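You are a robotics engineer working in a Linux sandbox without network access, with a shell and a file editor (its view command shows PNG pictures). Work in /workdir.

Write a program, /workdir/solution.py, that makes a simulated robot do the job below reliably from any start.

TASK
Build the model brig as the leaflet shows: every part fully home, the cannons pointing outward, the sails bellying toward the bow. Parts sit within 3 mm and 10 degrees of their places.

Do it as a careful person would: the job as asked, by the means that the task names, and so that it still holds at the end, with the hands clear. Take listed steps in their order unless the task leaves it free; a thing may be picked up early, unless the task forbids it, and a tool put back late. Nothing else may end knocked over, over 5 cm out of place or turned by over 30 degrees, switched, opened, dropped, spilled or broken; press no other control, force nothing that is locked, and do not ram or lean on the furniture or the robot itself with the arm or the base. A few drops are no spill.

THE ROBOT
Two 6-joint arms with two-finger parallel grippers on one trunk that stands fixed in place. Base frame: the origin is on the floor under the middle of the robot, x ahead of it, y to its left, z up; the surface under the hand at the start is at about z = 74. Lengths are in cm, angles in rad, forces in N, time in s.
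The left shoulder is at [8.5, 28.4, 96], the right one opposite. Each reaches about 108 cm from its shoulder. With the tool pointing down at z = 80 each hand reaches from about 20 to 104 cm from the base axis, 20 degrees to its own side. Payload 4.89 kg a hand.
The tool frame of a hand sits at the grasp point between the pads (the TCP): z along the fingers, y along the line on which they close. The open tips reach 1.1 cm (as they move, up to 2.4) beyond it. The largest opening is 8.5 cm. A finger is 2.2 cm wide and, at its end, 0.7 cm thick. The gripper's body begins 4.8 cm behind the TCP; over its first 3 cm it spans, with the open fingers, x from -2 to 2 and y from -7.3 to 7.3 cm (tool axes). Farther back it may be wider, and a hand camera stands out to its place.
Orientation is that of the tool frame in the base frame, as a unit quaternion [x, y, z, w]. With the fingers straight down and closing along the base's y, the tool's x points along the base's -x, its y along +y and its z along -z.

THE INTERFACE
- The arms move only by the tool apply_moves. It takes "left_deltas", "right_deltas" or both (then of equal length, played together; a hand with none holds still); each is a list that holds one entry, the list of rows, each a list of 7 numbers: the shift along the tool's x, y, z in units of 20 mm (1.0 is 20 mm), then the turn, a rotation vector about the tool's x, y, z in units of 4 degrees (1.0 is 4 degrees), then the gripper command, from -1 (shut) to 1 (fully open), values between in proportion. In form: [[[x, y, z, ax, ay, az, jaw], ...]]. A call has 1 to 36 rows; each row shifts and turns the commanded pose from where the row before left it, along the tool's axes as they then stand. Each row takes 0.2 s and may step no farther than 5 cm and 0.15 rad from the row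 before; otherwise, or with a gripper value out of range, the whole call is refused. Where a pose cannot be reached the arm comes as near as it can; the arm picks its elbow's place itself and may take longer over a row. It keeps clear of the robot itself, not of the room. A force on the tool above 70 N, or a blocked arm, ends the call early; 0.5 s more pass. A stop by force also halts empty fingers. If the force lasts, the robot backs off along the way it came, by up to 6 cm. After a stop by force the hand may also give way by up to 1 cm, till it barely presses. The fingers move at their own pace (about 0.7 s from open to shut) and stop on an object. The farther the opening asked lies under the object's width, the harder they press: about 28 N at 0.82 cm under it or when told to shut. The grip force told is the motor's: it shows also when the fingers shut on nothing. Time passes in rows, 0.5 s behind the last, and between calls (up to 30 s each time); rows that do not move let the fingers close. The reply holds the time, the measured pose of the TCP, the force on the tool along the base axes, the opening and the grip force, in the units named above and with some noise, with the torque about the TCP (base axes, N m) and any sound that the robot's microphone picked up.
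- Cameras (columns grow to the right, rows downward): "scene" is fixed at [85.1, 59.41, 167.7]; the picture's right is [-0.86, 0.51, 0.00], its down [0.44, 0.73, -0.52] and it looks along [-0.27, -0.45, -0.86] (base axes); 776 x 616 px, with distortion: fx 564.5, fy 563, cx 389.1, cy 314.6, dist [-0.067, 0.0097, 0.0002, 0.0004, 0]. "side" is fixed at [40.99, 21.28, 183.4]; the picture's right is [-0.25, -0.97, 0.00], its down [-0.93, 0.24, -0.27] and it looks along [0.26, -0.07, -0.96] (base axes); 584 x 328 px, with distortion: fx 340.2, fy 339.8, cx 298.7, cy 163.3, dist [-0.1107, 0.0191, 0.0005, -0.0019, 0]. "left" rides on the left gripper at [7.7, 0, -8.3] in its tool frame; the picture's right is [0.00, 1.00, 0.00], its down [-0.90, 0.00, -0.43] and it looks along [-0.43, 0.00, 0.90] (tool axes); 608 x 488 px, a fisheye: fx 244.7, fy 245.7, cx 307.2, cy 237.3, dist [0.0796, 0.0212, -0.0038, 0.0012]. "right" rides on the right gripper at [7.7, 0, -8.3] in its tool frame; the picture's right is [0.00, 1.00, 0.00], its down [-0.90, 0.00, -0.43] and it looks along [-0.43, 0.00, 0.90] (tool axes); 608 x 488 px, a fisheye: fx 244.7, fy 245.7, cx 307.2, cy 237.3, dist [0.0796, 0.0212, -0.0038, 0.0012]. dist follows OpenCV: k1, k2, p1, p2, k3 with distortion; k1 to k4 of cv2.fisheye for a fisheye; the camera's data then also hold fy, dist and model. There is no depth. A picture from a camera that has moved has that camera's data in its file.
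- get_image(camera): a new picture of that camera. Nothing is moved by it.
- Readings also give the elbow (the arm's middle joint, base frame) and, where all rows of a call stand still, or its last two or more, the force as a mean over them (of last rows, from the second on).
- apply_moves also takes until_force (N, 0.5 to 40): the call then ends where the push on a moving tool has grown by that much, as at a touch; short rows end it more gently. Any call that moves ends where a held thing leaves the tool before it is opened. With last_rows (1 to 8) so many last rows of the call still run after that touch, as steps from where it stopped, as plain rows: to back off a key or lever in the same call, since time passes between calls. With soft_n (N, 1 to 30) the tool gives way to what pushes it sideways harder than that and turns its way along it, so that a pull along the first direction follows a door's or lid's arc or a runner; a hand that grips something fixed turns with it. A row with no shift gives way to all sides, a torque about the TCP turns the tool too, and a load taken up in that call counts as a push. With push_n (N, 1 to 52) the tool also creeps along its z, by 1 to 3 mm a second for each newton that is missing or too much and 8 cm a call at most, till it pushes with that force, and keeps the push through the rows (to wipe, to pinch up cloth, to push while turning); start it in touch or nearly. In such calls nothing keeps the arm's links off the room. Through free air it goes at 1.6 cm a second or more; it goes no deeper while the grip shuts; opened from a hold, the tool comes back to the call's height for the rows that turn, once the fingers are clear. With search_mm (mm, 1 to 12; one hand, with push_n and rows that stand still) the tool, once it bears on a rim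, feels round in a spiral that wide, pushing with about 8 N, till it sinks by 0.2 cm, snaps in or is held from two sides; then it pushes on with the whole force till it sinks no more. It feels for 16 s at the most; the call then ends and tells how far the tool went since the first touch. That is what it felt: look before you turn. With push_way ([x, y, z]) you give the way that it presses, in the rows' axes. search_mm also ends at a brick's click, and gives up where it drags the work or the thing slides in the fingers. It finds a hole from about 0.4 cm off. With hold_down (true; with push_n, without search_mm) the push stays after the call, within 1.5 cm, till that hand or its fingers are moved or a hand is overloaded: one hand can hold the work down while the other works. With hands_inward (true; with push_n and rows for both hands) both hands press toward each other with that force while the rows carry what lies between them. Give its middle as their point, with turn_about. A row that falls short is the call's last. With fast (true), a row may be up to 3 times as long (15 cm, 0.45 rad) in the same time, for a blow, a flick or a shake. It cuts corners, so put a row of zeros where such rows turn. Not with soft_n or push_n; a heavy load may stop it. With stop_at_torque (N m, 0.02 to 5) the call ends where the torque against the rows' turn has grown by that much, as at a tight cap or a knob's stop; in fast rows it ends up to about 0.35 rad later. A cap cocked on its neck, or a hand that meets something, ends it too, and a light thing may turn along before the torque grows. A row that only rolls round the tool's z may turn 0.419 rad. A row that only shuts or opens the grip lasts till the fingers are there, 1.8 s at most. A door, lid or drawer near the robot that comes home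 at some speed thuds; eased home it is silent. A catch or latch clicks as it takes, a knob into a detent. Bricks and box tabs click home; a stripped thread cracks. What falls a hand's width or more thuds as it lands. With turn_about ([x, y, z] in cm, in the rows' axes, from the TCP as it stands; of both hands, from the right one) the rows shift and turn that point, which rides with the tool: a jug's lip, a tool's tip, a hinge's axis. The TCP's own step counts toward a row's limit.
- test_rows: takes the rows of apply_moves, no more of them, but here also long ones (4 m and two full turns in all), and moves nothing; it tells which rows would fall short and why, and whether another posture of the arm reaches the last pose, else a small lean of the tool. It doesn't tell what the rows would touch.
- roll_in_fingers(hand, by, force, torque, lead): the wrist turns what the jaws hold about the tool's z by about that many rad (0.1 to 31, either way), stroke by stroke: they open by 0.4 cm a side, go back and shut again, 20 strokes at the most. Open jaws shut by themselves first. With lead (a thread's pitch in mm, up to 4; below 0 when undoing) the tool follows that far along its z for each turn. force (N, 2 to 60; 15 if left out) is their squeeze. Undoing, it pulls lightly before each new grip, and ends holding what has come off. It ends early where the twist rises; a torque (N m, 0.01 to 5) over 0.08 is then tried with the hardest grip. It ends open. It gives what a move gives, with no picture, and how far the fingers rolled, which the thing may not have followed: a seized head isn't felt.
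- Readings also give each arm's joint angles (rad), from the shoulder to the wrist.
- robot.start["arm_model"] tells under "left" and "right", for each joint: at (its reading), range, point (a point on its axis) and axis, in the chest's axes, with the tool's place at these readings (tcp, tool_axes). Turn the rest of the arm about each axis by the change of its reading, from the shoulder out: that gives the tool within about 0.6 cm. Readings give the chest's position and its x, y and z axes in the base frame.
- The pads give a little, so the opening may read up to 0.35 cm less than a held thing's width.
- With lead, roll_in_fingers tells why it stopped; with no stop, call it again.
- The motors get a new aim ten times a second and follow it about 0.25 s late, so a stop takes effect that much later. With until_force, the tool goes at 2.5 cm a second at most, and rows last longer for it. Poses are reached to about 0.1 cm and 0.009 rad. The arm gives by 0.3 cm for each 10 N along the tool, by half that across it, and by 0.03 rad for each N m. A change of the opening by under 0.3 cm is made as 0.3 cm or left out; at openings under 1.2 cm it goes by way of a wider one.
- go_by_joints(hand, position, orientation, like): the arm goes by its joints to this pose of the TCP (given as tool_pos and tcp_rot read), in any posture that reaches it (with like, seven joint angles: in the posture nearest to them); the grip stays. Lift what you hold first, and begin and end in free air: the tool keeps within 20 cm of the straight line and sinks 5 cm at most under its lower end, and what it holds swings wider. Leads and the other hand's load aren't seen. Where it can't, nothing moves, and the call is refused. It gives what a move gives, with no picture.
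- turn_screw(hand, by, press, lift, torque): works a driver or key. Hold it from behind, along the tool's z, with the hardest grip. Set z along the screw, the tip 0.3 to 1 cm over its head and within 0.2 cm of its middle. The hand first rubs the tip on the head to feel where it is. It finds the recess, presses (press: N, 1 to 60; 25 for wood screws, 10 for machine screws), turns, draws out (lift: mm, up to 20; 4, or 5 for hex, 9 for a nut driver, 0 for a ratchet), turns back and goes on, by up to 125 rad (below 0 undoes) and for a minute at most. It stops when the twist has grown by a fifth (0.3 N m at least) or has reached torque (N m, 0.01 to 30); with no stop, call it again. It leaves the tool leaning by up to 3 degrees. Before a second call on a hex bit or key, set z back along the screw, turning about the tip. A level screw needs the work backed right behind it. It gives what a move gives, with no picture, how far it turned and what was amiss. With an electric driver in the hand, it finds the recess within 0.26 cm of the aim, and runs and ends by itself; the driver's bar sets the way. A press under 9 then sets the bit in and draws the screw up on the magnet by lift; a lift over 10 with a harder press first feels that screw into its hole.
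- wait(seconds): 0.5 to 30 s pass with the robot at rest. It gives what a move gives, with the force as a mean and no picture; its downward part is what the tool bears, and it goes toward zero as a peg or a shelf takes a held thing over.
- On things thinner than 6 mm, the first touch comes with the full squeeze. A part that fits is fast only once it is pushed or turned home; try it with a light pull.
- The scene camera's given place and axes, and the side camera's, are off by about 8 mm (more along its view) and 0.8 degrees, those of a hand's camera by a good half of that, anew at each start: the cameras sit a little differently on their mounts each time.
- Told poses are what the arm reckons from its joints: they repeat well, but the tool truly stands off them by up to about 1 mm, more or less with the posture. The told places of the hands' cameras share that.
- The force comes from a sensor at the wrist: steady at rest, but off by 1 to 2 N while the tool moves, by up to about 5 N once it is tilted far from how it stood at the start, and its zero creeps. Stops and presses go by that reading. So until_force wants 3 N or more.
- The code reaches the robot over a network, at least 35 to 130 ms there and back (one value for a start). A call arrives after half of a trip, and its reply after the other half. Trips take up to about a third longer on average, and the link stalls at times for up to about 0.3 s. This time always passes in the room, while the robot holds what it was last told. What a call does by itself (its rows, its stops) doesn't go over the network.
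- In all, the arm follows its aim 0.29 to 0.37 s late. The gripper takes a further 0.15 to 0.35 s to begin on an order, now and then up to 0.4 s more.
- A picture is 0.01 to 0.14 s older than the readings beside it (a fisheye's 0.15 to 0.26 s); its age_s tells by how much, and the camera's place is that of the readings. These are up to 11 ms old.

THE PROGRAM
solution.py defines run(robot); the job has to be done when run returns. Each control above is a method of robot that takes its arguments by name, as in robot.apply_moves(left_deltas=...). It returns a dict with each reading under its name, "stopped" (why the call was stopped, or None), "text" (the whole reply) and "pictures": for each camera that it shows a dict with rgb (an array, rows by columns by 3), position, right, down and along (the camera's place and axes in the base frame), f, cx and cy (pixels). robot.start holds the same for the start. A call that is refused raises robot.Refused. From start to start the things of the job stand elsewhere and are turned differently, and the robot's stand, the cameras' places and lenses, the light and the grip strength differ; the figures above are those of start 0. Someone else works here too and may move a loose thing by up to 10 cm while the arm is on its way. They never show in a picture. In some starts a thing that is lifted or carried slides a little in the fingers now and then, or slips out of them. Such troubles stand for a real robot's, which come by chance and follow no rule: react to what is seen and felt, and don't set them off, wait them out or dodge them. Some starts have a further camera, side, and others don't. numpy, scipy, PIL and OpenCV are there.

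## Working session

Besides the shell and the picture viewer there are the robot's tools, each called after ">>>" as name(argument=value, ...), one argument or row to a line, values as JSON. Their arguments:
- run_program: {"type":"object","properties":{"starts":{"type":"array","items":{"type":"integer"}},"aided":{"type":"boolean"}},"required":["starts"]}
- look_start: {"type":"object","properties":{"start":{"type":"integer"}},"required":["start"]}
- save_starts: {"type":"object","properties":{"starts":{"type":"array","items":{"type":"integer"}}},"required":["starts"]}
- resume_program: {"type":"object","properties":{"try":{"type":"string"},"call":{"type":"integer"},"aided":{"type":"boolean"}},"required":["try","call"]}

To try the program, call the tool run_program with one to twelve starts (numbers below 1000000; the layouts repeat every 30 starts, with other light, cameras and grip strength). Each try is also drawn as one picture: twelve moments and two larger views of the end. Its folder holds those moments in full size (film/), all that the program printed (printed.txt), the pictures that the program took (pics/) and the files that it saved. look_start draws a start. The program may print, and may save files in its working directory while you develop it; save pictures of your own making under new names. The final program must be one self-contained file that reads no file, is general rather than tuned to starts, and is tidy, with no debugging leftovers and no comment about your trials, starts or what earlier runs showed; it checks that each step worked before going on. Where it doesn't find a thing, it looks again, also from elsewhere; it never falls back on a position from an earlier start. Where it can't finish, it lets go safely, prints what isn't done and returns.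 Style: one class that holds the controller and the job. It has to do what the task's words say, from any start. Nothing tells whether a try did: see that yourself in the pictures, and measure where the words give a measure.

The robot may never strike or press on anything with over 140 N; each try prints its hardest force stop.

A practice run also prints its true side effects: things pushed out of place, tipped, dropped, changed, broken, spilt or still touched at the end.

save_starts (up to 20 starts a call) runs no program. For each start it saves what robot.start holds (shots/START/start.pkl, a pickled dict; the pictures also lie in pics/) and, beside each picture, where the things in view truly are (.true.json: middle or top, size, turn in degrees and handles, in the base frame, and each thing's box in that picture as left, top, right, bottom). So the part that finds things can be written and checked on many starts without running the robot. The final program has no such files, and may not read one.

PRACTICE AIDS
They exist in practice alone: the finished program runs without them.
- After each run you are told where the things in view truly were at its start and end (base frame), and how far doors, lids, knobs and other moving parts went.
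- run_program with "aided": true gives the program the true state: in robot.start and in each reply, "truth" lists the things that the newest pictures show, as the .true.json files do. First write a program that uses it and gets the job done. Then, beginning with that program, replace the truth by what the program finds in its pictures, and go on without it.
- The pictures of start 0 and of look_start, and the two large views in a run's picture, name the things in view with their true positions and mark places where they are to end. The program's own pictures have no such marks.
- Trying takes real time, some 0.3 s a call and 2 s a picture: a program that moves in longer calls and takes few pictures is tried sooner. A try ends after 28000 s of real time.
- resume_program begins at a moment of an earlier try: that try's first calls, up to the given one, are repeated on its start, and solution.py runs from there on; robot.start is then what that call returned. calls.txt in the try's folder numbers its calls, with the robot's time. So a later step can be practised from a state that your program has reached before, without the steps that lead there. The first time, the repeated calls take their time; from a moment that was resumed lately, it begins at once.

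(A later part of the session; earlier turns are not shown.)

```bash
cd /workdir && cat src/m_job.py src/n_survey.py
```

```text
# -------------------------------------------------------------------------------- the job

def fixture(shape, place):
    return Record(kind=None, shape=shape, place=place, loose=False)


class BrigBuilder:
    """Drives both arms and builds the brig."""

    def __init__(self, robot):
        self.robot, self.reading = robot, robot.start
        self.kinds = make_kinds()
        self.steps = make_seats(self.kinds)
        self.seats = list(itertools.chain(*self.steps))
        self.jaw = dict.fromkeys(HANDS, FULL_OPENING)
        self.mount = dict.fromkeys(HANDS, np.eye(4))
        self.load = dict.fromkeys(HANDS)
        self.hull = fixture(make_shape(hull_pieces(), 0.5), None)
        self.mat = None
        self.things = []
        self.cloud = None

    # ---- the robot

    def tool(self, hand):
        tool = pose(self.reading[hand + '_tool_pos'])
        tool[:3, :3] = Rotation.from_quat(self.reading[hand + '_tcp_rot']).as_matrix()
        return tool

    def width(self, hand):
        return self.reading[hand + '_grip_width']

    def follow(self, hand, poses, **options):
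        """Takes the tool through these poses, one to a row. Tells whether it got through unstopped."""
        jaw = float(np.clip(2 * self.jaw[hand] / FULL_OPENING - 1, -1, 1))
        steps = [inverse(a) @ b for a, b in zip([self.tool(hand)] + poses, poses)]
        rows = [[*map(float, step[:3, 3] / 2), *map(float, np.degrees(turn_of(step)) / 4), jaw] for step in steps]
        for first in range(0, len(rows), 36):
            self.reading = self.robot.apply_moves(**{hand + '_deltas': [rows[first:first + 36]]}, **options)
            if self.reading['stopped']:
                return False
        return True

    def move(self, hand, goal, stride=2.0, **options):
        return self.follow(hand, between(self.tool(hand), goal, stride) + [goal], **options)

    def set_jaw(self, hand, opening):
        self.jaw[hand] = min(opening, FULL_OPENING)
        self.follow(hand, [self.tool(hand)])

    def view_of(self, hand, picture):
        screens = [(hand_solid(self.width(hand)).screen, self.tool(hand))]
        other = HANDS[hand == 'left']
        return make_view(picture, self.mount[hand], screens + [(hand_solid(self.width(other)), self.tool(other))])

    def snap(self, hand):
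        return self.view_of(hand, self.robot.get_image(camera=hand)['pictures'][hand])

    # ---- what is in the way

    def add(self, thing):
        self.things.append(thing)
        self.cloud = None

    def remove(self, thing):
        self.things = [other for other in self.things if other is not thing]
        self.cloud = None

    def relocate(self, thing, place):
        thing.place, self.cloud = place, None

    def solids(self, *skip):
        return [(thing.shape, thing.place) for thing in self.things if not any(thing is s for s in skip)]

    def floor(self, points):
        """The height of the mat or the table under these points."""
        if self.mat is None:
            return np.full(points.shape[:-1], MAT_TOP)
        return np.where(over_mat(self.mat, points, 0.25), MAT_TOP, TABLE_TOP)

    def obstacles(self, skip=()):
        """Points all over the known things."""
        key = tuple(map(id, skip))
        self.cloud = self.cloud or {}
        if key not in self.cloud:
            clouds = [carry(place, shape.cloud) for shape, place in self.solids(*skip)]
            self.cloud[key] = np.vstack(clouds + [np.zeros((1, 3))]).astype(np.float32)
        return self.cloud[key]

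    def room(self, hand, tool, opening, load=None, skip=()):
        """How far arm, hand and load would keep from everything, up to 3 cm; below 0 if out of reach."""
        posture = arm_posture(hand, tool)
        if posture is None:
            return -1.0
        room, cloud = 3.0, self.obstacles(skip)
        bodies = [(hand_solid(opening), tool)] + ([(load.shape, tool @ load.grip)] if load else [])
        for solid, place in bodies:
            corners = carry(place, solid.corners)
            room = min(room, (corners[:, 2] - self.floor(corners)).min())
            near = cloud[cloud[:, 2] > corners[:, 2].min() - room]
            near = carry(inverse(place).astype(np.float32), near)
            near = near[((near > solid.corners.min(0) - room) & (near < solid.corners.max(0) + room)).all(1)]
            if len(near):
                room = min(room, distance(solid, near).min())
        lowest = posture.joints[:, 2].min()
        near = cloud[cloud[:, 2] > lowest - 10][::3]
        for a, b in zip(posture.joints, posture.joints[1:]):
            along = np.clip((near - a) @ (b - a) / norm(b - a) ** 2, 0, 1)
            room = min(room, norm(near - a - along[:, None] * (b - a)).min(initial=99) - 7)
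        return min(room, lowest - MAT_TOP - 8)

    # ---- getting about

    def raised(self, hand, tool, height):
        """This pose at that height, drawn in toward the arm's foot as far as its reach demands."""
        inward = unit(np.array([6, 42 if hand == 'left' else -42, 0]) - tool[:3, 3] * (1, 1, 0))
        poses = (nudged(tool, max(height - tool[2, 3], 0) * Z + pull * inward) for pull in range(0, 30, 2))
        return next((p for p in poses if arm_posture(hand, p)), tool)

    def route(self, hand, goal):
        """A clear way to the goal, as low as it may be; None if there is none."""
        start, load = self.tool(hand), self.load[hand]
        opening = self.width(hand) if load else max(self.width(hand), self.jaw[hand])
        ends = [(end[:3, 3], self.room(hand, end, opening, load)) for end in (start, goal)]

        def reachable(poses):
            postures = [arm_posture(hand, p) for p in poses]
            return all(postures) and all(abs(a.roll - b.roll) < 1 for a, b in zip(postures, postures[1:]))

        @functools.cache
        def leg(i, j):
            a, b = stops[i], stops[j]
            if np.allclose(a, b):
                return [], []
            for winding in (0, -1, 1):
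                poses = between(a, b, 2.0, winding)
                if reachable([a] * bool(arm_posture(hand, a)) + poses):
                    checks = [[p, None] for first in range(4) for p in poses[first::4]]
                    return between(a, b, 3.5 if load else 4.5, winding) + [b], checks
            return None

        def clear(checks, margin):
            for check in checks:
                if check[1] is None:
                    check[1] = self.room(hand, check[0], opening, load)
                if check[1] < min(margin, *[room - 0.1 + margin / 8 * norm(check[0][:3, 3] - at) for at, room in ends]):
                    return False
            return True

        stops, ways = [start, goal], [(0, 1)]
        for z in np.arange(min(start[2, 3], goal[2, 3]) + 3, 126, 4):
            n = len(stops)
            front = pose((45, (start[1, 3] + goal[1, 3]) / 2, z)) @ DOWN
            stops += [self.raised(hand, start, z), self.raised(hand, goal, z), front]
            ways.insert(n // 3 + 1, (0, n, n + 1, 1))
            ways += [(0, n, n + 2, n + 1, 1)] * int(z > 100)
        for margin, way in itertools.product((1.8, 0.9, 0.3), ways):
            legs = [leg(i, j) for i, j in zip(way, way[1:])]
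            if all(legs) and all(clear(checks, margin) for _, checks in legs):
                return [p for poses, _ in legs for p in poses] + [goal]
        return None

    def step_out(self, hand):
        """Eases a hand that has no room above it toward the open. Tells whether it did."""
        def room(way):
            return [self.room(hand, nudged(self.tool(hand), far * way), self.width(hand), self.load[hand])
                    for far in (1, 2.5, 5, 10, 15)]

        if min(room(Z)) > 1:
            return False
        way = max(ROUND[ROUND[:, 2] > 0], key=lambda way: sum(room(way)) + 5 * min(room(way)))
        return self.move(hand, nudged(self.tool(hand), 5 * way), 0.5, until_force=8)

    def go(self, hand, goal):
        """Follows a clear way to a pose. Tells whether there was one and nothing stopped the hand."""
        poses = self.route(hand, goal) or (self.step_out(hand) and self.route(hand, goal))
        return bool(poses) and self.follow(hand, poses)

    def park(self, hand):
        """Takes a hand to its own side, out of the other's way."""
        side = 1 if hand == 'left' else -1
        goal = pose((38, 62 * side, 106)) @ spin(Z, 40 * side) @ DOWN
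        return norm(self.tool(hand)[:3, 3] - goal[:3, 3]) < 3 or self.go(hand, goal)

    def travel(self, hand, goal, opening=None):
        """Goes to a pose by a clear way, once the other hand is aside. Tells whether it arrived."""
        if opening is not None:
            self.jaw[hand] = min(opening, FULL_OPENING)
        if not self.park(HANDS[hand == 'left']) or not self.go(hand, goal):
            return False
        return norm(self.tool(hand)[:3, 3] - goal[:3, 3]) < 1.5 and angle_between(self.tool(hand), goal) < 3

    def look(self, hand, target, away, yaw, tilt=0, past=()):
        """A picture of the target, from the clear pose nearest to the one asked for that sees past these solids."""
        poses = []
        for turn, lean, more in itertools.product((0, 25, -25, 50, -50), (0, 12, 24, 36, -12, -24), (0, 4, 8, 14)):
            tool = aiming(target, away + more, yaw + turn, tilt + lean)
            hidden = any(hides(solid, carry(inverse(place), target[None]), carry(inverse(place) @ tool, CAMERA), 0.2)[0]
                         for solid, place in past)
            poses.append((abs(turn) / 25 + abs(lean) / 12 + more / 4 + 10 * hidden, tool))
        for _, tool in sorted(poses, key=lambda entry: entry[0]):
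            if self.room(hand, tool, self.jaw[hand]) > 2.5 and self.travel(hand, tool):
                return self.snap(hand)
        return None

    # ---- finding things

    def find_ship(self, ahead):
        """Finds the hull, and from its deck how each hand's camera sits. Gives the pictures taken."""
        self.mount = dict.fromkeys(HANDS, np.eye(4))
        views = [self.look('right', np.array([ahead, y, DECK_TOP]), 35, 0) for y in (-8, 18)]
        place, match = find_hull(list(filter(None, views)))
        self.note('hull', match, place)
        if match < 0.55:
            return []
        self.hull.place, views, places = place, [], []
        with self.keeping_high():
            for hand in HANDS[::-1]:
                own = []
                for x, *stance in ((0, 27, 0, 0), (4, 21, -80, 0), (-8, 22, -30, 25), (-4, 21, 80, 0), (6, 22, 30, 25)):
                    own += filter(None, [self.look(hand, carry(place, x * X), *stance)])
                if len(own) < 3:
                    return []
                fitted, self.mount[hand], share = calibrate(own, find_hull(own, place)[0])
                self.note('calibrated', share)
                if share < 0.5:
                    return []
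                views, places = views + own, places + [fitted]
        apart = inverse(places[0]) @ places[1]
        self.hull.place = places[0] @ pose(apart[:3, 3] / 2, turn_of(apart) / 2)
        self.add(self.hull)
        return views

    @contextlib.contextmanager
    def keeping_high(self, kind=None):
        """Keeps the hands above whatever may stand about the hull unseen, and above a part of this kind on its deck."""
        height = np.clip(kind.shape.corners[:, 2].max() if kind else 0, 5, None)
        guard = fixture(make_shape([(box(100, 40, -8, 5, 0, -5), 'mat'), (box(40, 10, 4, height + 0.1), 'mat')], 2),
                        self.hull.place)
        for hand in HANDS:
            if self.tool(hand)[2, 3] < DECK_TOP + height + 5:
                self.go(hand, self.raised(hand, self.tool(hand), DECK_TOP + height + 6))
        self.add(guard)
        try:
            yield
        finally:
            self.remove(guard)

    def sweep(self, spread=1.0, yaw=0, kind=None):
        """Pictures from all over the mat, or spread wider."""
        spots = {'left': [(-8, 0), (-8, 19), (-8, 38), (10, 38), (10, 19)],
                 'right': [(10, 0), (10, -19), (10, -38), (-8, -38), (-8, -19)]}
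        with self.keeping_high(kind):
            views = [self.look(hand, carry(self.mat, np.array([x, y, 0]) * spread), 26, yaw)
                     for hand in HANDS for x, y in spots[hand]]
        return list(filter(None, views))

    def survey(self):
        """Finds the hull, the mat, the leaflet and the parts. Tells whether the hull was found."""
        views = self.find_ship(62) or self.find_ship(74) or self.find_ship(50)
        if views:
            self.mat = find_mat(views, self.hull.place)
            views += self.sweep()
            self.mat = find_mat(views, self.hull.place)
            place, match = find_leaflet(views, self.mat)
            if match > 0.6:
                self.add(fixture(make_shape(leaflet_pieces(), 1.2), place))
            self.discover(views, bench_ground(self.mat, self.mat[:3, 3], MAT_HALF + 13))
        return bool(views)

    def loose(self, kind=None):
        return [thing for thing in self.things if thing.loose and (kind is None or thing.kind is kind)]

    def missing(self):
        """The kinds of the parts that are neither in their seats nor known to lie anywhere."""
        kinds = []
        for seats in self.steps:
            count = sum(seat.part is None for seat in seats) - len(self.loose(seats[0].kind))
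            kinds += [seats[0].kind] * count
        return kinds

    def lacks(self, kind):
        return any(other is kind for other in self.missing())

    def discover(self, views, ground, kind=None):
        """Looks on some ground for the missing parts; one of this kind may also lie anyhow. Gives those found."""
        found = find_parts(self.missing(), views, ground, self.solids()) if views and self.missing() else []
        rival = min((thing for thing in found if thing.kind is kind), key=lambda thing: thing.share, default=None)
        if len(views) > 1 and self.lacks(kind) and not (rival and rival.share > 0.5):
            plain = [(thing.rest.shape, thing.place) for thing in found if thing is not rival]
            stray = find_stray(kind, views, ground, self.solids() + plain)
            self.note('stray', *[t and f'{t.score:.0f}/{t.share:.2f}' for t in (stray, rival)])
            if stray and not (rival and stray.merit < (1.5 if lie_alike(stray, rival) else 1.25) * rival.merit):
                found = [thing for thing in found if thing is not rival] + [stray]
        for thing in found:
            self.add(thing)
            stand = thing.rest.stand
            if stand and not any(shape is stand.shape and norm(place[:2, 3] - thing.place[:2, 3]) < 1.5
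                                 for shape, place in self.solids()):
                self.add(fixture(stand.shape, thing.place @ stand.place))
        return found

    def forget_gone(self, views):
        """Forgets the loose parts whose places these pictures show to be bare. Gives those parts."""
        gone = []
        for thing in self.loose():
            centre = carry(thing.place, thing.rest.centre)
            near = [view for view in views if norm(view.pose[:3, 3] - centre) < 35 and sees(view, centre[None])[0]]
            if near:
                charts = [make_chart(view, bench_ground(self.mat, centre, 0), self.solids(thing)) for view in near]
                if rate(thing.rest, thing.place[None], charts, trust(charts, np.float32([centre]), 4))[0] < -1.5:
                    self.remove(thing)
                    gone.append(thing)
        return gone

    def pictures(self, point, stances, past=()):
        """Pictures about a point from these stances (offset, distance, yaw, tilt), by the nearer hand if it can."""
        for hand in sorted(HANDS, key=lambda hand: norm(self.tool(hand)[:3, 3] - point)):
            views = list(filter(None, [self.look(hand, point + offset, *stance, past) for offset, *stance in stances]))
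            if len(views) > 1:
                break
        return views

    def look_round(self, point, away, tilt, past=()):
        """Pictures of a spot from three sides."""
        return self.pictures(point, [(0, away, yaw, tilt) for yaw in (-55, 0, 55)], past)

    def examine(self, thing):
        """Looks closely at a part whose lie is in doubt, and finds it anew."""
        centre = carry(thing.place, thing.rest.centre)
        views = self.look_round(centre, 12 + 1.5 * thing.shape.radius, 33, self.solids(thing))
        self.remove(thing)
        found = self.discover(views, bench_ground(self.mat, centre, 7), thing.kind)
        for other in found:
            other.sure = True
        if not any(other.kind is thing.kind for other in found):
            self.rescan(centre, thing.kind)

    def rescan(self, point, kind):
        """Looks afresh at everything about a spot, where a part of this kind may have got to."""
        point = np.array([*point[:2], MAT_TOP])
        stances = [((-4, -4, 0), 26, 25, 15), ((9, -8, 0), 26, 60, 0),
                   ((9, 8, 0), 26, -60, 0), ((-4, 4, 0), 26, -25, 15)]
        with self.keeping_high(kind):
            views = self.pictures(point, stances)
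        self.forget_gone(views)
        self.discover(views, bench_ground(self.mat, point, 17), kind)

    def search(self, kind):
        """Looks for a part of this kind all over the bench, ever wider, and closely along the ship."""
        for spread, yaw in ((1.0, 0), (1.3, 45), (0.8, -45)):
            if self.lacks(kind):
                views = self.sweep(spread, yaw, kind)
                self.forget_gone(views)
                for thing in self.loose():
                    if spread > 1 and not thing.sure:
                        self.remove(thing)
                self.discover(views, bench_ground(self.mat, self.mat[:3, 3], MAT_HALF + 20))
            for x in (-9, 9, 28, -28):
                if self.lacks(kind):
                    self.rescan(carry(self.hull.place, spread * x * X), kind)

    def shift_ship(self, change):
        for thing in [self.hull] + [seat.part for seat in self.seats if seat.part]:
            self.relocate(thing, change @ thing.place)

    def sight_deck(self, view, at, others, reaches=(6, 3, 2, 1.5)):
        """Corrects the ship's pose by the pockets' rims about a point. Tells whether they were there."""
        stiffness, moved = springs((0.2, 0.2, 0.01), (0.02, 0.02, 0.5)), np.zeros(6)
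        for reach in reaches:
            hull = nudged(self.hull.place, moved[:3], moved[3:], at)
            rims, gain, miss, clear = measure_rims(view, hull, reach, others)
            weights = 1 / (1 + (norm(rims - at) / 7) ** 2)
            moved += solve_robustly(np.c_[gain, np.cross(rims - at, gain)], miss, clear * weights, stiffness, moved,
                                    0.3 * reach)
        share = (weights * clear * (abs(miss) < 1)).sum() / (weights.sum() + 3)
        self.note('rims', len(rims), share, moved)
        if share > 0.25:
            self.shift_ship(nudged(np.eye(4), moved[:3], moved[3:], at))
        return share > 0.25

    def refind_ship(self, hand):
        """Finds the hull anew when it is not where it was."""
        middle = self.hull.place[:3, 3]
        views = list(filter(None, [self.look(hand, middle, 32, yaw, 10) for yaw in (-40, 40)]))
        place, match = find_hull(views, self.hull.place)
        if match > 0.4:
            self.shift_ship(place @ inverse(self.hull.place))
            for view in views:
                self.sight_deck(view, place[:3, 3], self.solids(self.hull), (8, 6, 4, 3, 2.5))
```

```bash
cd /workdir && cat src/p_plan.py src/i_stray.py
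```

```text
    # ---- choosing a grip

    def seat_place(self, seat):
        return self.hull.place @ seat.offset

    def opening_at(self, hand, tool, width, thing, extras, margin):
        """The first of these extra openings with which the fingers get to the tool's pose and away; else None."""
        if min(self.room(hand, nudged(tool, up * Z), width, skip=[thing]) for up in (0, 2.5)) < margin:
            return None
        for extra in extras:
            if width + extra <= FULL_OPENING and all(
                    self.room(hand, tool @ pose(-back * Z), width + extra, skip=[thing]) > need
                    for back, need in ((0, 0.14), (1.2, 0.2), (3, 0.3), (6, 0.6))):
                return width + extra
        return None

    def plan(self, thing, start, goals, rise=2.0, ceiling=POOR_GRIP):
        """The best hand and grip to take a part from start to one of the goals, with `rise` of room above it."""
        kind, options = thing.kind, []
        grips = grips_of(kind)
        picks = start @ grips.tools

        def awkward(tools):
            tilt = np.degrees(np.arccos(np.clip(-tools[:, 2, 2], -1, 1)))
            corners = carry(tools, grips.tips)
            low = (corners[..., 2] - self.floor(corners)).min(1)
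            return np.where((tilt < 68) & (low > 0.12), (tilt / 40) ** 1.5 + 0.1 * (low < 0.25), np.inf)

        holding = grips.costs + 1.5 * (grips.tools[:, :3, 0] @ kind.eye_side < -0.1) + 0.5 * awkward(picks)
        for g, goal in enumerate(goals):
            costs = holding + awkward(goal @ grips.tools)
            options += [(costs[i], g, i) for i in np.flatnonzero(costs < ceiling)]

        @functools.cache
        def strain(hand, g, i):
            tool, up = (picks[i], kind.depth + 1) if g is None else (goals[g] @ grips.tools[i], rise)
            postures = [arm_posture(hand, p) for p in (tool, nudged(tool, up * Z), tool @ pose(-6 * Z))]
            if not all(postures) or max(abs(p.roll) for p in postures) > 2.85:
                return np.inf
            spare = min(p.spare for p in postures)
            failures = sum(g is None and by == hand and angle_between(tool, other) < 25 for by, other in kind.failed)
            return np.inf if spare < 1.2 else 1 / spare + 0.02 * abs(postures[0].roll) + 0.6 * failures

        @functools.cache
        def opening(hand, g, i):
            tool, extras = (picks[i], (1.6, 0.8)) if g is None else (goals[g] @ grips.tools[i], (0.9, 0.5))
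            return self.opening_at(hand, tool, grips.widths[i], thing, extras, 0.12 if ceiling <= GOOD_GRIP else 0.05)

        best = None
        for cost, g, i in sorted(options):
            if best and cost >= best.cost - 0.12:
                break
            for hand in HANDS:
                limit = (best.cost if best else ceiling) - cost - strain(hand, None, i)
                if (limit > 0 and grip_fits(kind, i) and strain(hand, g, i) < limit
                        and opening(hand, None, i) and opening(hand, g, i)):
                    best = Record(cost=cost + strain(hand, None, i) + strain(hand, g, i), thing=thing, hand=hand,
                                  tool=grips.tools[i], width=grips.widths[i], index=g, goal=goals[g], seat=None,
                                  opening=opening(hand, None, i), release=opening(hand, g, i))
        return best

    def plan_seating(self, thing, start, seats, ceiling):
        """The best plan that takes a part from start straight into one of these seats."""
        choices = [(seat, variant) for seat in seats for variant in thing.kind.variants]
        plan = self.plan(thing, start, [self.seat_place(seat) @ variant for seat, variant in choices],
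                         thing.kind.depth + 2, ceiling)
        if plan:
            plan.seat, plan.variant = choices[plan.index]
        return plan

    def free_places(self, thing):
        """Poses in which a part could be laid on the barest spot of the mat that both hands reach."""
        spots = carry(self.mat, level_grid((0, 0), 2 * MAT_HALF - 9, 1.5, 0).reshape(-1, 3))
        apart = KDTree(self.obstacles([thing])[:, :2]).query(spots[:, :2])[0]
        spot = spots[(np.minimum(apart, thing.shape.radius + 7) - 0.06 * norm(spots - (55, 0, MAT_TOP))).argmax()]
        return [pose(spot) @ spin(Z, yaw) @ rest.place
                for rest in rests_of(thing.kind) if not rest.stand for yaw in range(0, 360, 45)]

    def plan_relay(self, thing, seats):
        """The first move for a part that no good grip takes straight to a seat: mostly, to lay it otherwise."""
        places = self.free_places(thing)
        for ceiling in (GOOD_GRIP, POOR_GRIP):
            ready = [place for place in places if self.plan_seating(thing, place, seats, ceiling - 0.3)]
            plan = self.plan_seating(thing, thing.place, seats, ceiling) or self.plan(thing, thing.place, ready)
            if plan:
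                return plan
        while places:
            plan = self.plan(thing, thing.place, places)
            if not plan or self.plan(thing, places.pop(plan.index), ready):
                return plan
        return None

    def plan_clearing(self, thing):
        """A plan that takes a loose neighbour out of a part's way."""
        for other in sorted(self.loose(), key=lambda other: norm(other.place[:3, 3] - thing.place[:3, 3])):
            if other is not thing and not other.rest.stand and norm(other.place[:3, 3] - thing.place[:3, 3]) < 10:
                plan = self.plan(other, other.place, self.free_places(other))
                if plan:
                    return plan
        return None

    def plan_stroke(self, thing, start, shift):
        """A hand and its first pose for a stroke of the shut fingers along the bench that meets this part alone."""
        for lean, toward, yaw in itertools.product((0, 25, 45), range(0, 360, 45), range(-135, 181, 45)):
            tool = spin(Z, toward) @ spin(Y, lean) @ spin(Z, yaw - toward) @ DOWN
            tool[:3, 3] = *start[:2], self.floor(start) + 0.3 + 0.02 * lean
            tool = tool @ pose(-tip_of(0) * Z)
            checks = [(tool @ pose(-back * Z), []) for back in (0, 1.5, 3, 6)]
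            checks += [(nudged(tool, third / 3 * shift), [thing]) for third in (1, 2, 3)]
            for hand in HANDS * (lean > 0 or toward == 0):
                if all(self.room(hand, p, 0, skip=skip) > 0.15 for p, skip in checks):
                    return Record(hand=hand, tool=tool, shift=shift)
        return None

    def plan_push(self, thing):
        """A stroke that pushes a part toward the open; None if there is none."""
        cloud, centre = carry(thing.place, thing.shape.cloud), carry(thing.place, thing.rest.centre)
        others, level = KDTree(self.obstacles([thing])[:, :2]), self.floor(centre)

        def apart(shift):
            return others.query((cloud + shift)[:, :2], distance_upper_bound=8)[0].min(initial=8)

        shifts = [carry(spin(Z, heading), far * X) for far in (5, 2.5) for heading in range(0, 360, 15)]
        shifts = [shift for shift in shifts if min(apart(0.3 * shift), apart(shift)) >= min(apart(0), 2)
                  and self.floor(centre + shift) <= level and over_mat(self.mat, centre + shift, (-2, 15))]
        for shift in sorted(shifts, key=lambda shift: -apart(shift)):
            way = unit(shift)
            line = cloud[abs((cloud - centre) @ np.cross(Z, way)) < 1.4]
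            plan = self.plan_stroke(thing, centre + (((line - centre) @ way).min() - 1.6) * way, shift + way)
            if plan:
                return plan
        return None

    def next_move(self, seats):
        """The best plan toward filling one of these seats; None if there is none."""
        parts = self.loose(seats[0].kind)
        plans = list(filter(None, [self.plan_seating(thing, thing.place, seats, GOOD_GRIP) for thing in parts]))
        if plans:
            return min(plans, key=lambda plan: plan.cost)
        detours = itertools.chain((self.plan_relay(thing, seats) for thing in parts), map(self.plan_clearing, parts))
        return next(filter(None, detours), None)

def distinct(kind, places, scores, most):
    """The best of these poses, leaving out those that lie much like a better one."""
    probes = kind.shape.middle + 0.7 * kind.shape.radius * np.eye(3)
    marks = np.array([carry(places @ variant, probes) for variant in kind.variants])
    kept, left = [], np.argsort(-scores)[:30 * most]
    while len(left) and len(kept) < most:
        kept.append(left[0])
        left = left[norm(marks[:, left] - marks[0, left[0]]).max(2).min(0) > 0.35 * kind.shape.radius]
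    return places[kept]


def footing(shape, places, ground, others):
    """For poses near each other: 1 where the shape just touches something, down to 0.4 where it floats or sinks in."""
    points = carry(places, shape.cloud[::len(shape.cloud) // 60])
    depth = ground.height(points) - points[..., 2]
    for other, place in others:
        if norm(points[0] - carry(place, other.middle)).min() < other.radius + 2:
            outside = distance(other, carry(inverse(place), points.reshape(-1, 3)))
            depth = np.maximum(depth, -outside.reshape(depth.shape))
    return np.interp(abs(depth.max(1) - 0.05), (0.35, 1.2), (1, 0.4))


def scattered(shape, charts, ground, others, count, noise):
    """Poses at random, with the shape's skin on spots over the bench and the things that show its colours."""
    floor = level_grid((ground.low + ground.high) / 2, ground.high - ground.low, 0.5, TABLE_TOP).reshape(-1, 3)
    spots = np.vstack([floor] + [carry(place, other.cloud) for other, place in others])
    spots = spots[((spots[:, :2] > ground.low) & (spots[:, :2] < ground.high)).all(1)].repeat(4, 0)
    spots = np.float32(spots + noise.uniform((-0.4, -0.4, 0.2), (0.4, 0.4, 2.5 + shape.radius / 2), spots.shape))
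    odds = evidence_table()[:, np.unique(shape.skin_paint)].max(1)
    weights = np.mean([np.minimum(odds[read_chart(chart, spots)], 2) for chart in charts], 0, float).clip(0.01) ** 4
    places = np.repeat(np.eye(4)[None], count, 0)
    places[:, :3, :3] = Rotation.from_quat(noise.normal(size=(count, 4))).as_matrix()
    places[:, :3, 3] = (noise.choice(spots, count, p=weights / weights.sum())
                        - carry(places, noise.choice(shape.skin_at, (count, 1)))[:, 0])
    return places


def stray_candidates(kind, views, ground, others):
    """The likeliest lies of a part, bred from random ones and fitted by their edges."""
    charts, noise = [make_chart(view, ground, others) for view in views], np.random.default_rng(0)
    rest, shape = rests_of(kind)[0], kind.shape

    def merit(places):
        return rate(rest, places, charts, 1 / len(charts), 150) * footing(shape, places, ground, others)

    places = scattered(shape, charts, ground, others, 20000, noise)
    scores = np.hstack([rate(rest, batch, charts, 1, 90) for batch in np.split(places, 10)])
    for most, size in zip(np.geomspace(300, 30, 12, dtype=int), np.geomspace(0.4 + shape.radius / 8, 0.12, 12)):
        places = distinct(kind, places, scores, most)
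        broods = np.array([shaken_about(place, rest, size, 30, 1, noise) for place in places])
        scores = np.array([merit(brood) for brood in broods])
        places, scores = broods[range(len(broods)), scores.argmax(1)], scores.max(1)

    def fitted(place):
        place, share = fit_edges(shape, place, views, springs([0.5] * 3, [10] * 3), others, reaches=(8, 6, 4, 3, 2, 1.5))
        score = merit(place[None])[0]
        return Record(kind=kind, shape=shape, place=place, loose=True, upright=False, rest=rest, sure=False,
                      views=views, share=share, score=score, merit=score * (0.1 + share))

    things = [fitted(place) for place in distinct(kind, places, scores, 10)]
    for _ in range(2):
        best = max(things, key=lambda thing: thing.merit)
        shifts = [part * half for half in np.diag(np.ptp(shape.corners, axis=0) / 2) for part in (-0.3, -0.15, 0.15, 0.3)]
        things += [fitted(best.place @ pose(shift)) for shift in shifts]
    return things


def find_stray(kind, views, ground, others):
    """Looks for a part that may lie anyhow: on the deck, or propped up by something. None if none shows."""
    things = stray_candidates(kind, views, ground, others)
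    best = max(things, key=lambda thing: thing.merit)
    return best if best.share > 0.3 and best.score > 2 else None
```

```bash
cd /workdir && cat src/h_parts.py; cat dev_tail.py
```

```text
# -------------------------------------------------------------------------- finding parts

# A cell of a chart has for its backdrop 0 (not known) or the number of a paint; some paints come mixed with others.
BACKDROPS = {name: 0 if name == 'print' else i + 1 for i, name in enumerate(PAINTS)}
MIXED_WITH = {'table': {'mat': 1, 'shadow': 0.04}, 'tan': {'shadow': 0.02}, 'black': {'brass': 0.2}}
SHADES, CELL = 40, 0.2


@functools.cache
def evidence_table():
    """For each backdrop and colour, the log odds of each paint against that backdrop."""
    levels = np.float32((np.arange(SHADES) + 0.5) ** 2 * 280 / SHADES ** 2)
    colours, likely = tones(np.array(list(itertools.product(levels, repeat=3)))), {}
    for name, (spread, *shades) in PAINTS.items():
        spreads = np.array([0.15 + spread, spread, spread])
        apart = norm((colours[:, None] - tones(np.array(shades))) / spreads)
        likely[name] = ((1 + apart ** 2 / 6) ** -4.5).mean(1, keepdims=True) / spreads.prod()
    paints = np.hstack(list(likely.values()))
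    stray, table = 0.1 * paints.mean(1, keepdims=True) + 0.01, [np.zeros_like(paints)]
    for name in PAINTS:
        backdrop = likely[name] + sum(weight * likely[other] for other, weight in MIXED_WITH.get(name, {}).items())
        table.append(np.log((paints + 0.1 * backdrop + 0.5 * stray) / (backdrop + stray)))
    return np.float32(np.vstack(table))


def evidence_rows(backdrops, colours):
    shades = np.minimum(np.sqrt(colours / 280) * SHADES, SHADES - 1).astype(np.int32)
    return backdrops * SHADES ** 3 + shades @ (SHADES ** 2, SHADES, 1)


def likeness(thing, views, others):
    """The mean log odds that a thing's paints show at its place, rather than the bench or the deck."""
    shape, total, area = thing.shape, 0.0, 0.5
    at, ways = carry(thing.place, shape.skin_at), shape.skin_way @ thing.place[:3, :3].T
    for view in views:
        areas = shape.skin_area * np.maximum((unit(view.pose[:3, 3] - at) * ways).sum(1), 0)
        areas *= sees(view, at + 0.08 * ways, others) & (shape.skin_paint != list(PAINTS).index('cloth'))
        colours = colours_at(view, at[None])[0]
        odds = [evidence_table()[evidence_rows(BACKDROPS[name], colours), shape.skin_paint]
                for name in ('table', 'tan')]
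        total, area = total + areas @ np.minimum(*odds), area + areas.sum()
    return total / area


def make_chart(view, ground, others):
    """A picture laid on the mat's level; each cell holds its row of the evidence table and its backdrop's height."""
    eye = view.pose[:3, 3]
    low, high = np.maximum(ground.low - 16, eye[:2] - 42), np.minimum(ground.high + 16, eye[:2] + 42)
    grid = level_grid((low + high) / 2, np.maximum(high - low, 2), CELL, MAT_TOP)
    colours, seen = rectified(view, grid)
    seen = cv2.erode(np.uint8(seen), np.ones((3, 3)), borderValue=0)
    chart = Record(eye=np.float32(eye), grid=np.float32(grid), tops=np.float32(np.where(seen, 0, np.inf)),
                   rows=np.int32(evidence_rows(ground.shows(grid), colours)))
    for shape, place in others:
        cover(chart, shape, place)
    return chart


def cells_behind(chart, points):
    """The columns and the rows of the cells before which these points appear."""
    stretch = np.float32((chart.eye[2] - MAT_TOP) / CELL) / np.maximum(chart.eye[2] - points[..., 2], 1)
    below = (chart.eye - chart.grid[0, 0]) / np.float32(CELL) + np.float32(0.5)
    return [((points[..., i] - chart.eye[i]) * stretch + below[i]).astype(np.int32) for i in (0, 1)]


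def read_chart(chart, points):
    """The rows of the evidence table for what the chart shows at these points; 0 where they are hidden."""
    cells = np.ravel_multi_index(cells_behind(chart, points)[::-1], chart.rows.shape, mode='clip')
    return chart.rows.take(cells) * (points[..., 2] > chart.tops.take(cells))


def cover(chart, shape, place):
    """Draws a known thing into a chart, as the backdrop of what lies before it."""
    back = inverse(place)
    for hull, (corners, paint) in zip(shape.hulls, shape.pieces):
        contour = cv2.convexHull(np.stack(cells_behind(chart, carry(place, corners)), 1))
        mask = cv2.fillConvexPoly(np.zeros_like(chart.rows, np.uint8), contour, BACKDROPS[paint] + 1)
        cv2.polylines(mask, [contour], True, 1, 2)
        cells, planes = np.flatnonzero(mask), np.unique(hull.equations.round(4), axis=0)
        eye = planes @ np.r_[carry(back, chart.eye), 1]
        if len(cells) and eye.max() > 0:
            planes, eye = np.float32(planes[eye > 0] @ back), np.float32(eye[eye > 0, None])
            foot = np.minimum(planes[:, :3] @ chart.grid.reshape(-1, 3)[cells].T + planes[:, 3:], 0)
            tops = MAT_TOP + (chart.eye[2] - MAT_TOP) * (foot / (foot - eye)).min(0)
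            tops = np.maximum(tops, carry(place, corners)[:, 2].min() + 0.01)
            cells, tops = cells[tops > chart.tops.take(cells)], tops[tops > chart.tops.take(cells)]
            chart.tops.put(cells, tops)
            chart.rows.put(cells, chart.rows.take(cells) % SHADES ** 3 + np.int32(mask.take(cells) - 1) * SHADES ** 3)


def trust(charts, points, most):
    """How much each chart counts for each point: the nearest few that see it count."""
    weights = np.array([(read_chart(c, points) > 0) * (25 / np.maximum(norm(points - c.eye), 18)) ** 3 for c in charts])
    weights[weights < np.sort(weights, 0)[-min(most, len(charts))]] = 0
    return weights / (weights.sum(0) + 0.1)


def rate(rest, places, charts, trusts, count=300):
    """The evidence, in cm², that the charts give for a part resting so at each of these poses."""
    shape, places = rest.shape, np.float32(places)
    pick = slice(None, None, max(1, len(shape.skin_at) // count))
    points = carry(places, np.float32(shape.skin_at[pick]))
    total = np.zeros(len(places))
    for chart, weights in zip(charts, np.broadcast_to(trusts, (len(charts), len(places)))):
        i = np.flatnonzero(weights)
        if len(i):
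            eyes = ((chart.eye - places[i, :3, 3])[:, None] @ places[i, :3, :3])[:, 0]
            areas = shown_areas(shape, unit(eyes - np.float32(rest.centre)), pick)
            evidence = evidence_table()[read_chart(chart, points[i]), shape.skin_paint[pick]]
            total[i] += weights[i] * (areas * evidence).sum(1) * pick.step
    return total


def rests_of(kind):
    """The ways in which a part stays put: on its stand, or on a face of its outline."""
    if kind.rests is None:
        shape = kind.shape
        centre = np.average([hull.points.mean(0) for hull in shape.hulls], 0, [hull.volume for hull in shape.hulls])
        planes = ConvexHull(shape.corners).equations
        heights = -(planes[:, :3] @ centre + planes[:, 3])
        kind.rests, downs = [], []
        for i in np.argsort(heights):
            down = planes[i, :3]
            steady = heights[i] < heights[planes[:, :3] @ down > 0.99].min() + 1e-3
            inside = (planes[:, :3] @ (centre + (heights[i] - 1e-3) * down) + planes[:, 3]).max() < 0
            if steady and inside and heights[i] < 2 * heights.min() and not any(down @ other > 0.95 for other in downs):
                downs += [variant[:3, :3] @ down for variant in kind.variants]
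                kind.rests.append(Record(kind=kind, shape=shape, centre=centre, stand=None,
                                         place=pose(heights[i] * Z) @ swing(down, -Z) @ pose(-centre)))
        if kind.stand:
            both = shape.pieces + [(carry(kind.stand.place, c), paint) for c, paint in kind.stand.shape.pieces]
            kind.rests.append(Record(kind=kind, shape=make_shape(both, 0.3), centre=centre, stand=kind.stand,
                                     place=pose(-centre * (1, 1, 0)) @ inverse(kind.stand.place)))
        for rest in kind.rests:
            rest.wide = norm(carry(rest.place, rest.shape.corners)[:, :2]).max()
    return kind.rests


def dropped(rest, places, ground):
    """These poses, raised or sunk till the shape touches the ground."""
    points, places = carry(places, rest.stand.place[None, :3, 3] if rest.stand else rest.shape.cloud), places.copy()
    places[:, 2, 3] -= (points[..., 2] - ground.height(points)).min(1)
    return places


def guesses(rest, charts, ground):
    """Rough poses at which a part might rest so: the best for each neighbourhood and heading."""
    feet = level_grid((ground.low + ground.high) / 2, ground.high - ground.low, 0.6, 0).reshape(-1, 3)
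    feet[:, 2] = ground.height(feet)
    centres = np.float32(feet + carry(rest.place, rest.centre))
    trusts, odds = trust(charts, centres, 4), evidence_table()[:, np.unique(rest.shape.skin_paint)].max(1)
    likely = np.flatnonzero((trusts * [np.minimum(odds[read_chart(c, centres)], 2) for c in charts]).sum(0) > 0.9)
    full = 360 / len(rest.kind.variants) if abs(rest.place[2, 2]) > 0.9 else 360
    yaws = np.linspace(0, full, int(full * rest.wide / 50) + 4)[1:]
    turns, scores = np.array([spin(Z, yaw) @ rest.place for yaw in yaws]), np.zeros((len(feet), len(yaws)))
    for first in range(0, len(likely), 100):
        batch = likely[first:first + 100]
        places = np.repeat(turns[None], len(batch), 0)
        places[..., :3, 3] += feet[batch, None]
        scores[batch] = rate(rest, places.reshape(-1, 4, 4), charts, trusts[:, batch].repeat(len(yaws), 1),
                             90).reshape(len(batch), -1)
    kept, feet, scores = [], feet[likely], scores[likely]
    while len(kept) < 60 and scores.max(initial=0) > 2:
        i, j = np.unravel_index(scores.argmax(), scores.shape)
        kept.append(Record(rest=rest, place=pose(feet[i]) @ turns[j], score=scores[i, j], at=feet[i]))
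        alike = abs((yaws - yaws[j] + full / 2) % full - full / 2) < min(50, full / 3)
        scores[np.outer(norm(feet - feet[i]) < 1.5, alike)] = 0
    return kept


def shaken_about(place, rest, size, count, turning, noise):
    """A pose, and others that are shifted and turned about the outer axes by about so many cm."""
    shifts, turns = noise.normal(size=(2, count, 3)) * size * (np.arange(count) > 0)[:, None]
    about, places = carry(place, rest.centre), np.repeat(place[None], count, 0)
    turns = Rotation.from_rotvec(turns * turning / rest.wide).as_matrix()
    places[:, :3, :3] = turns @ place[:3, :3]
    places[:, :3, 3] = about + shifts + turns @ (place[:3, 3] - about)
    return places


def polish(guess, charts, trusts, ground):
    """Shakes a guess about, keeping what the charts like best and what lies lowest."""
    rest, noise = guess.rest, np.random.default_rng(0)
    guess.on_edge = np.ptp(ground.height(carry(guess.place, 1.2 * rest.shape.corners))) > 0 and not rest.stand
    for size in (0.4, 0.3, 0.2, 0.12) + (0.3, 0.2, 0.12) * bool(guess.on_edge):
        places = shaken_about(guess.place, rest, size, 50, (guess.on_edge, guess.on_edge, 1.3), noise)
        places = dropped(rest, places, ground)
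        scores = rate(rest, places, charts, trusts)
        best = (scores - 4 * (places[:, 2, :3] @ rest.centre + places[:, 2, 3])).argmax()
        guess.place, guess.score = places[best], scores[best]


def views_on(shape, place, views, others):
    """The nearest few views that show most of a shape."""
    points = carry(place, shape.cloud[::20])
    views = sorted(views, key=lambda view: norm(view.pose[:3, 3] - place[:3, 3]))
    return list(itertools.islice((view for view in views if sees(view, points, others).mean() > 0.5), 4))


def fit_part(thing, views, others):
    """Fits a loose part's edges to pictures. Gives its pose and the share of them that they bear out."""
    stiffness = springs((0.5, 0.5, 0.02), (0.1, 0.1, 8)) if thing.upright else springs((0.3, 0.3, 0.06), (3, 3, 6))
    return fit_edges(thing.rest.shape, thing.place, views, stiffness, others)


def make_part(guess, views, ground, others):
    """A guess fitted by its edges, and set level if it stands nearly so."""
    rest, place = guess.rest, guess.place
    if guess.on_edge:
        place = fit_edges(rest.shape, place, views, springs([0.3] * 3, [8] * 3), others, reaches=(6, 4, 3, 2))[0]
    upright = place[2, 2] > 0.993 and not rest.stand
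    if upright:
        place = nudged(place, turn=turn_of(swing(place[:3, 2], Z)), about=carry(place, rest.centre))
        levels = ground.height(carry(place, rest.shape.corners))
        place[2, 3] = levels[abs(levels - place[2, 3]).argmin()]
    thing = Record(kind=rest.kind, shape=rest.kind.shape, place=place, loose=True, upright=upright, rest=rest,
                   sure=not guess.on_edge and bool(upright or rest.stand), views=views)
    thing.place, thing.share = fit_part(thing, views, others)
    return thing


def foremost(rivals, each, share):
    """The guesses that come within this share of the best score, at most so many for each rest."""
    ranked = sorted(rivals, key=lambda guess: -guess.score)
    return ranked[:1] + [guess for i, guess in enumerate(ranked) if i and guess.score > share * ranked[0].score
                         and sum(other.rest is guess.rest for other in ranked[:i]) < each]


def lie_alike(one, other):
    """Whether two finds are of one kind and lie much the same way."""
    turn = min(angle_between(one.place @ variant, other.place) for variant in one.kind.variants)
    return one.kind is other.kind and turn < 20 and norm(one.place[:3, 3] - other.place[:3, 3]) < 2.5


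def best_of(rivals, views, charts, ground, others):
    """The part that best explains the spot on which these guesses compete."""
    trusts = trust(charts, np.float32([carry(rivals[0].place, rivals[0].rest.centre)]), 6)
    for guess in rivals:
        polish(guess, charts, trusts, ground)
    rivals = foremost(rivals, 2, 0.65)[:8]
    views = views_on(rivals[0].rest.shape, rivals[0].place, views, others)
    things = [make_part(guess, views, ground, others) for guess in rivals]
    for thing in things:
        thing.score = rate(thing.rest, thing.place[None], charts, trusts)[0]
        thing.merit = thing.score * (0.1 + thing.share)
    best = max(things, key=lambda thing: thing.merit)
    best.sure &= best.share > 0.38 and all(lie_alike(t, best) or 1.25 * t.merit < best.merit for t in things)
    return best


def find_parts(wanted, views, ground, others):
    """Looks on some ground for parts of the wanted kinds, the clearest first; `others` are known to be there."""
    charts, found = [make_chart(view, ground, others) for view in views], []

    def lacking(kind):
        return sum(other is kind for other in wanted) > sum(thing.kind is kind for thing in found)

    for on_stand in (True, False):
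        kinds = filter(lacking, {kind.name: kind for kind in wanted}.values())
        pool = [guess for kind in kinds for rest in rests_of(kind) if bool(rest.stand) == on_stand
                for guess in guesses(rest, charts, ground)]
        for _ in range(2 * len(wanted) + 8):
            pool = sorted((g for g in pool if g.score > 2 and lacking(g.rest.kind)), key=lambda g: -g.score)
            if not pool:
                break
            lead = pool[0]
            near = [norm(g.at - lead.at) < 2.5 for g in pool]
            rivals = foremost(itertools.compress(pool, near), 4, 0.55)[:16]
            best = best_of(rivals, views, charts, ground, others + [(t.rest.shape, t.place) for t in found])
            pool = [g for g, gone in zip(pool, near) if not gone]
            if best.share > (0.35 if on_stand else 0.25) and best.score > (15 if on_stand else 3):
                found.append(best)
                for chart in charts:
                    cover(chart, best.rest.shape, best.place)
                for g in pool:
                    if norm(g.at - lead.at) < best.shape.radius + g.rest.shape.radius + 2:
                        trusts = trust(charts, np.float32([carry(g.place, g.rest.centre)]), 4)
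                        g.score = rate(g.rest, g.place[None], charts, trusts, 90)[0]
    return found



import pickle, time, builtins, traceback
np.set_printoptions(precision=2, suppress=True, linewidth=200)
_log = open('log.txt', 'w')
def log(*a): builtins.print(*[round(float(x), 3) if isinstance(x, (float, np.floating)) else x for x in a], file=_log, flush=True)
NAMES={'ship cannon':'cannon','ship boat':'boat','ship helm':'helm','thick mast':'mast'}
def truth_place(x):
    n=NAMES.get(x['name'],x['name']); c=x['centre']; z=x['foot_top_z'][0]; p=pose((c[0],c[1],z))@spin(Z,x['yaw'])
    if n=='cannon': p=p@spin(Z,180)@pose((0,-0.75,0))
    if n=='pennant': p=p@pose((-1.3,0,0))
    if 'sail' in n:
        p=p@pose((-0.8,0,0)); p[2,3]=x['foot_top_z'][1]-1.72
    return n,p
def brief(p): return f'{p[:3,3]} {np.degrees(turn_of(p)).round(1)}'

class Spy:
    def __init__(s, robot): s.r=robot; s.start=robot.start; s.Refused=robot.Refused; s.n=0; s.shots=[]; s.cases=[]; s.truth={}; s.last=robot.start; s.keep(robot.start); s.t=0
    def keep(s, r):
        for x in r.get('truth') or []: s.truth[x['name'],tuple(x['centre'])]=x
    def apply_moves(s, **k):
        r=s.r.apply_moves(**k); s.n+=1; h='left' if 'left_deltas' in k else 'right'; s.last=r
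        o={a:b for a,b in k.items() if 'deltas' not in a and a!='push_way'}
        log(f"  [{s.n}] t={r['clock']:.0f}",h[0],len(k[h+'_deltas'][0]),o or '',np.array(r[h+'_tool_pos']),'F',r[h+'_contact_force'],'w',r[h+'_grip_width'],(r['stopped'] or '')[:150])
        for k2 in r:
            if 'sound' in k2 or 'heard' in k2: log('SOUND',k2,r[k2])
        return r
    def get_image(s, camera):
        r=s.r.get_image(camera=camera); s.n+=1; s.keep(r)
        p=dict(r['pictures'][camera]); p['cam']=camera; p['last']={k:v for k,v in s.last.items() if k not in('pictures','arm_model','truth')}; p['truth']=r.get('truth'); p['n']=s.n
        p['rgb']=cv2.imencode('.png',p['rgb'],[cv2.IMWRITE_PNG_COMPRESSION,1])[1]
        s.shots.append(p); log(f'  [{s.n}] picture',len(s.shots)-1,camera)
        return r

def show(x): return brief(x) if isinstance(x,np.ndarray) and x.shape==(4,4) else x
def about(t): return f'{t.kind.name} {brief(t.place)} up {t.place[2,2]:.2f} sc {t.score:.0f} sh {t.share:.2f} {"sure" if t.sure else "UNSURE"}'
class Dev(BrigBuilder):
    def note(self,*a): log(*map(show,a))
    def snap(self,hand):
        v=super().snap(hand); v.n=len(self.robot.shots)-1; s=self.robot.shots[-1]
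        s['world']=[(t.kind.name if t.kind else 'hull' if t is self.hull else None,t.place.copy(),t.loose) for t in self.things]
        s['load']=self.load[hand] and (self.load[hand].kind.name,self.load[hand].grip.copy())
        return v
    def refit_load(self,hand,view):
        a=self.load[hand].grip; super().refit_load(hand,view); b=self.load[hand].grip
        log('refit_load',0,'shift',b[:3,3]-a[:3,3],'turn',np.degrees(turn_of(b@inverse(a))))
    def discover(self,views,ground,kind=None):
        m=[k.name for k in self.missing()]
        self.robot.cases.append(dict(views=[v.n for v in views],low=ground.low,high=ground.high,kind=kind and kind.name,missing=m,mat=self.mat,world=[(t.kind.name if t.kind else t.shape.pieces,t.place) for t in self.things]))
        f=super().discover(views,ground,kind); log('DISCOVER',len(views),'views, case',len(self.robot.cases)-1,'views, missing',m if len(m)<9 else len(m),'cpu',time.process_time())
        for t in f: log('   found',about(t))
        return f
    def forget_gone(self,views):
        g=super().forget_gone(views)
        if g: log('GONE',[about(t) for t in g])
        return g
    def carry_out(self,p):
        x=p.thing; log('=====',x.kind.name,'SEAT' if p.seat else 'RELAY',brief(x.place),p.hand,'cost',p.cost,'w',p.width,p.opening,p.release,'tool',brief(p.tool),'cpu',time.process_time())
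        self.seating=bool(p.seat); ok=super().carry_out(p)
        if not ok: log('FAILED',x.kind.name)
        return ok
    def go(self,hand,goal):
        x=self.load[hand]
        if 'DROP' in globals() and x and self.seating and x.kind.name not in self.dropped:
            self.dropped.add(x.kind.name); poses=self.route(hand,goal)
            if poses and self.rng.random()<DROP:
                n=max(2,int(len(poses)*self.rng.uniform(*WHEN))); self.follow(hand,poses[:n])
                log('DROPPING',x.kind.name,'rel hull',(self.tool(hand)@x.grip-self.hull.place)[:3,3]); self.set_jaw(hand,x.width+2.5); self.set_jaw(hand,0); return False
        return super().go(hand,goal)
    def push_free(self,thing):
        log('PUSH_FREE',about(thing)); ok=super().push_free(thing); log('PUSHED_FREE',ok,brief(thing.place)); return ok
    def step_out(self,hand):
        ok=super().step_out(hand); log('STEP_OUT',ok); return ok
    def route(self,hand,goal):
        r=super().route(hand,goal)
        if not r: log('NO ROUTE',hand,brief(goal))
        return r
for _n in ('examine','rescan','sweep','refind_ship','set_down','inspect'):
    def _f(self,*a,_n=_n,**k): log(_n.upper()); return getattr(BrigBuilder,_n)(self,*a,**k)
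    setattr(Dev,_n,_f)
def run(robot):
    spy=Spy(robot); d=Dev(spy)
    if 'SKIP' in globals():
        d.inspect=lambda:0; fill=d.fill
        d.fill=lambda seats: seats[0].kind.name in SKIP or fill(seats[:1] if 'ONE' in globals() else seats)
    d.dropped=set(); d.rng=np.random.default_rng(int(1000*sum(robot.start['left_tool_pos']))+int(robot.start['pictures']['left']['rgb'].sum()))
    if 'DROP' in globals():
        fill0=d.fill; d.inspect=lambda:0
        def fill1(seats):
            ok=fill0(seats)
            if not ok: log('STEP FAILED',seats[0].kind.name)
            return ok or not seats[0].kind.stand and not seats[0].under
        d.fill=fill1
    try: d.build()
    except Exception: log(traceback.format_exc()); raise
    finally:
        for i in range(0,len(spy.shots),60): pickle.dump(spy.shots[i:i+60],open(f'shots{i//60:02d}.pkl','wb'))
        pickle.dump(dict(shots=[],cases=spy.cases,mount=d.mount,hull=d.hull.place,mat=d.mat,truth=list(spy.truth.values())),open('shots.pkl','wb')); log('cpu',time.process_time())
```

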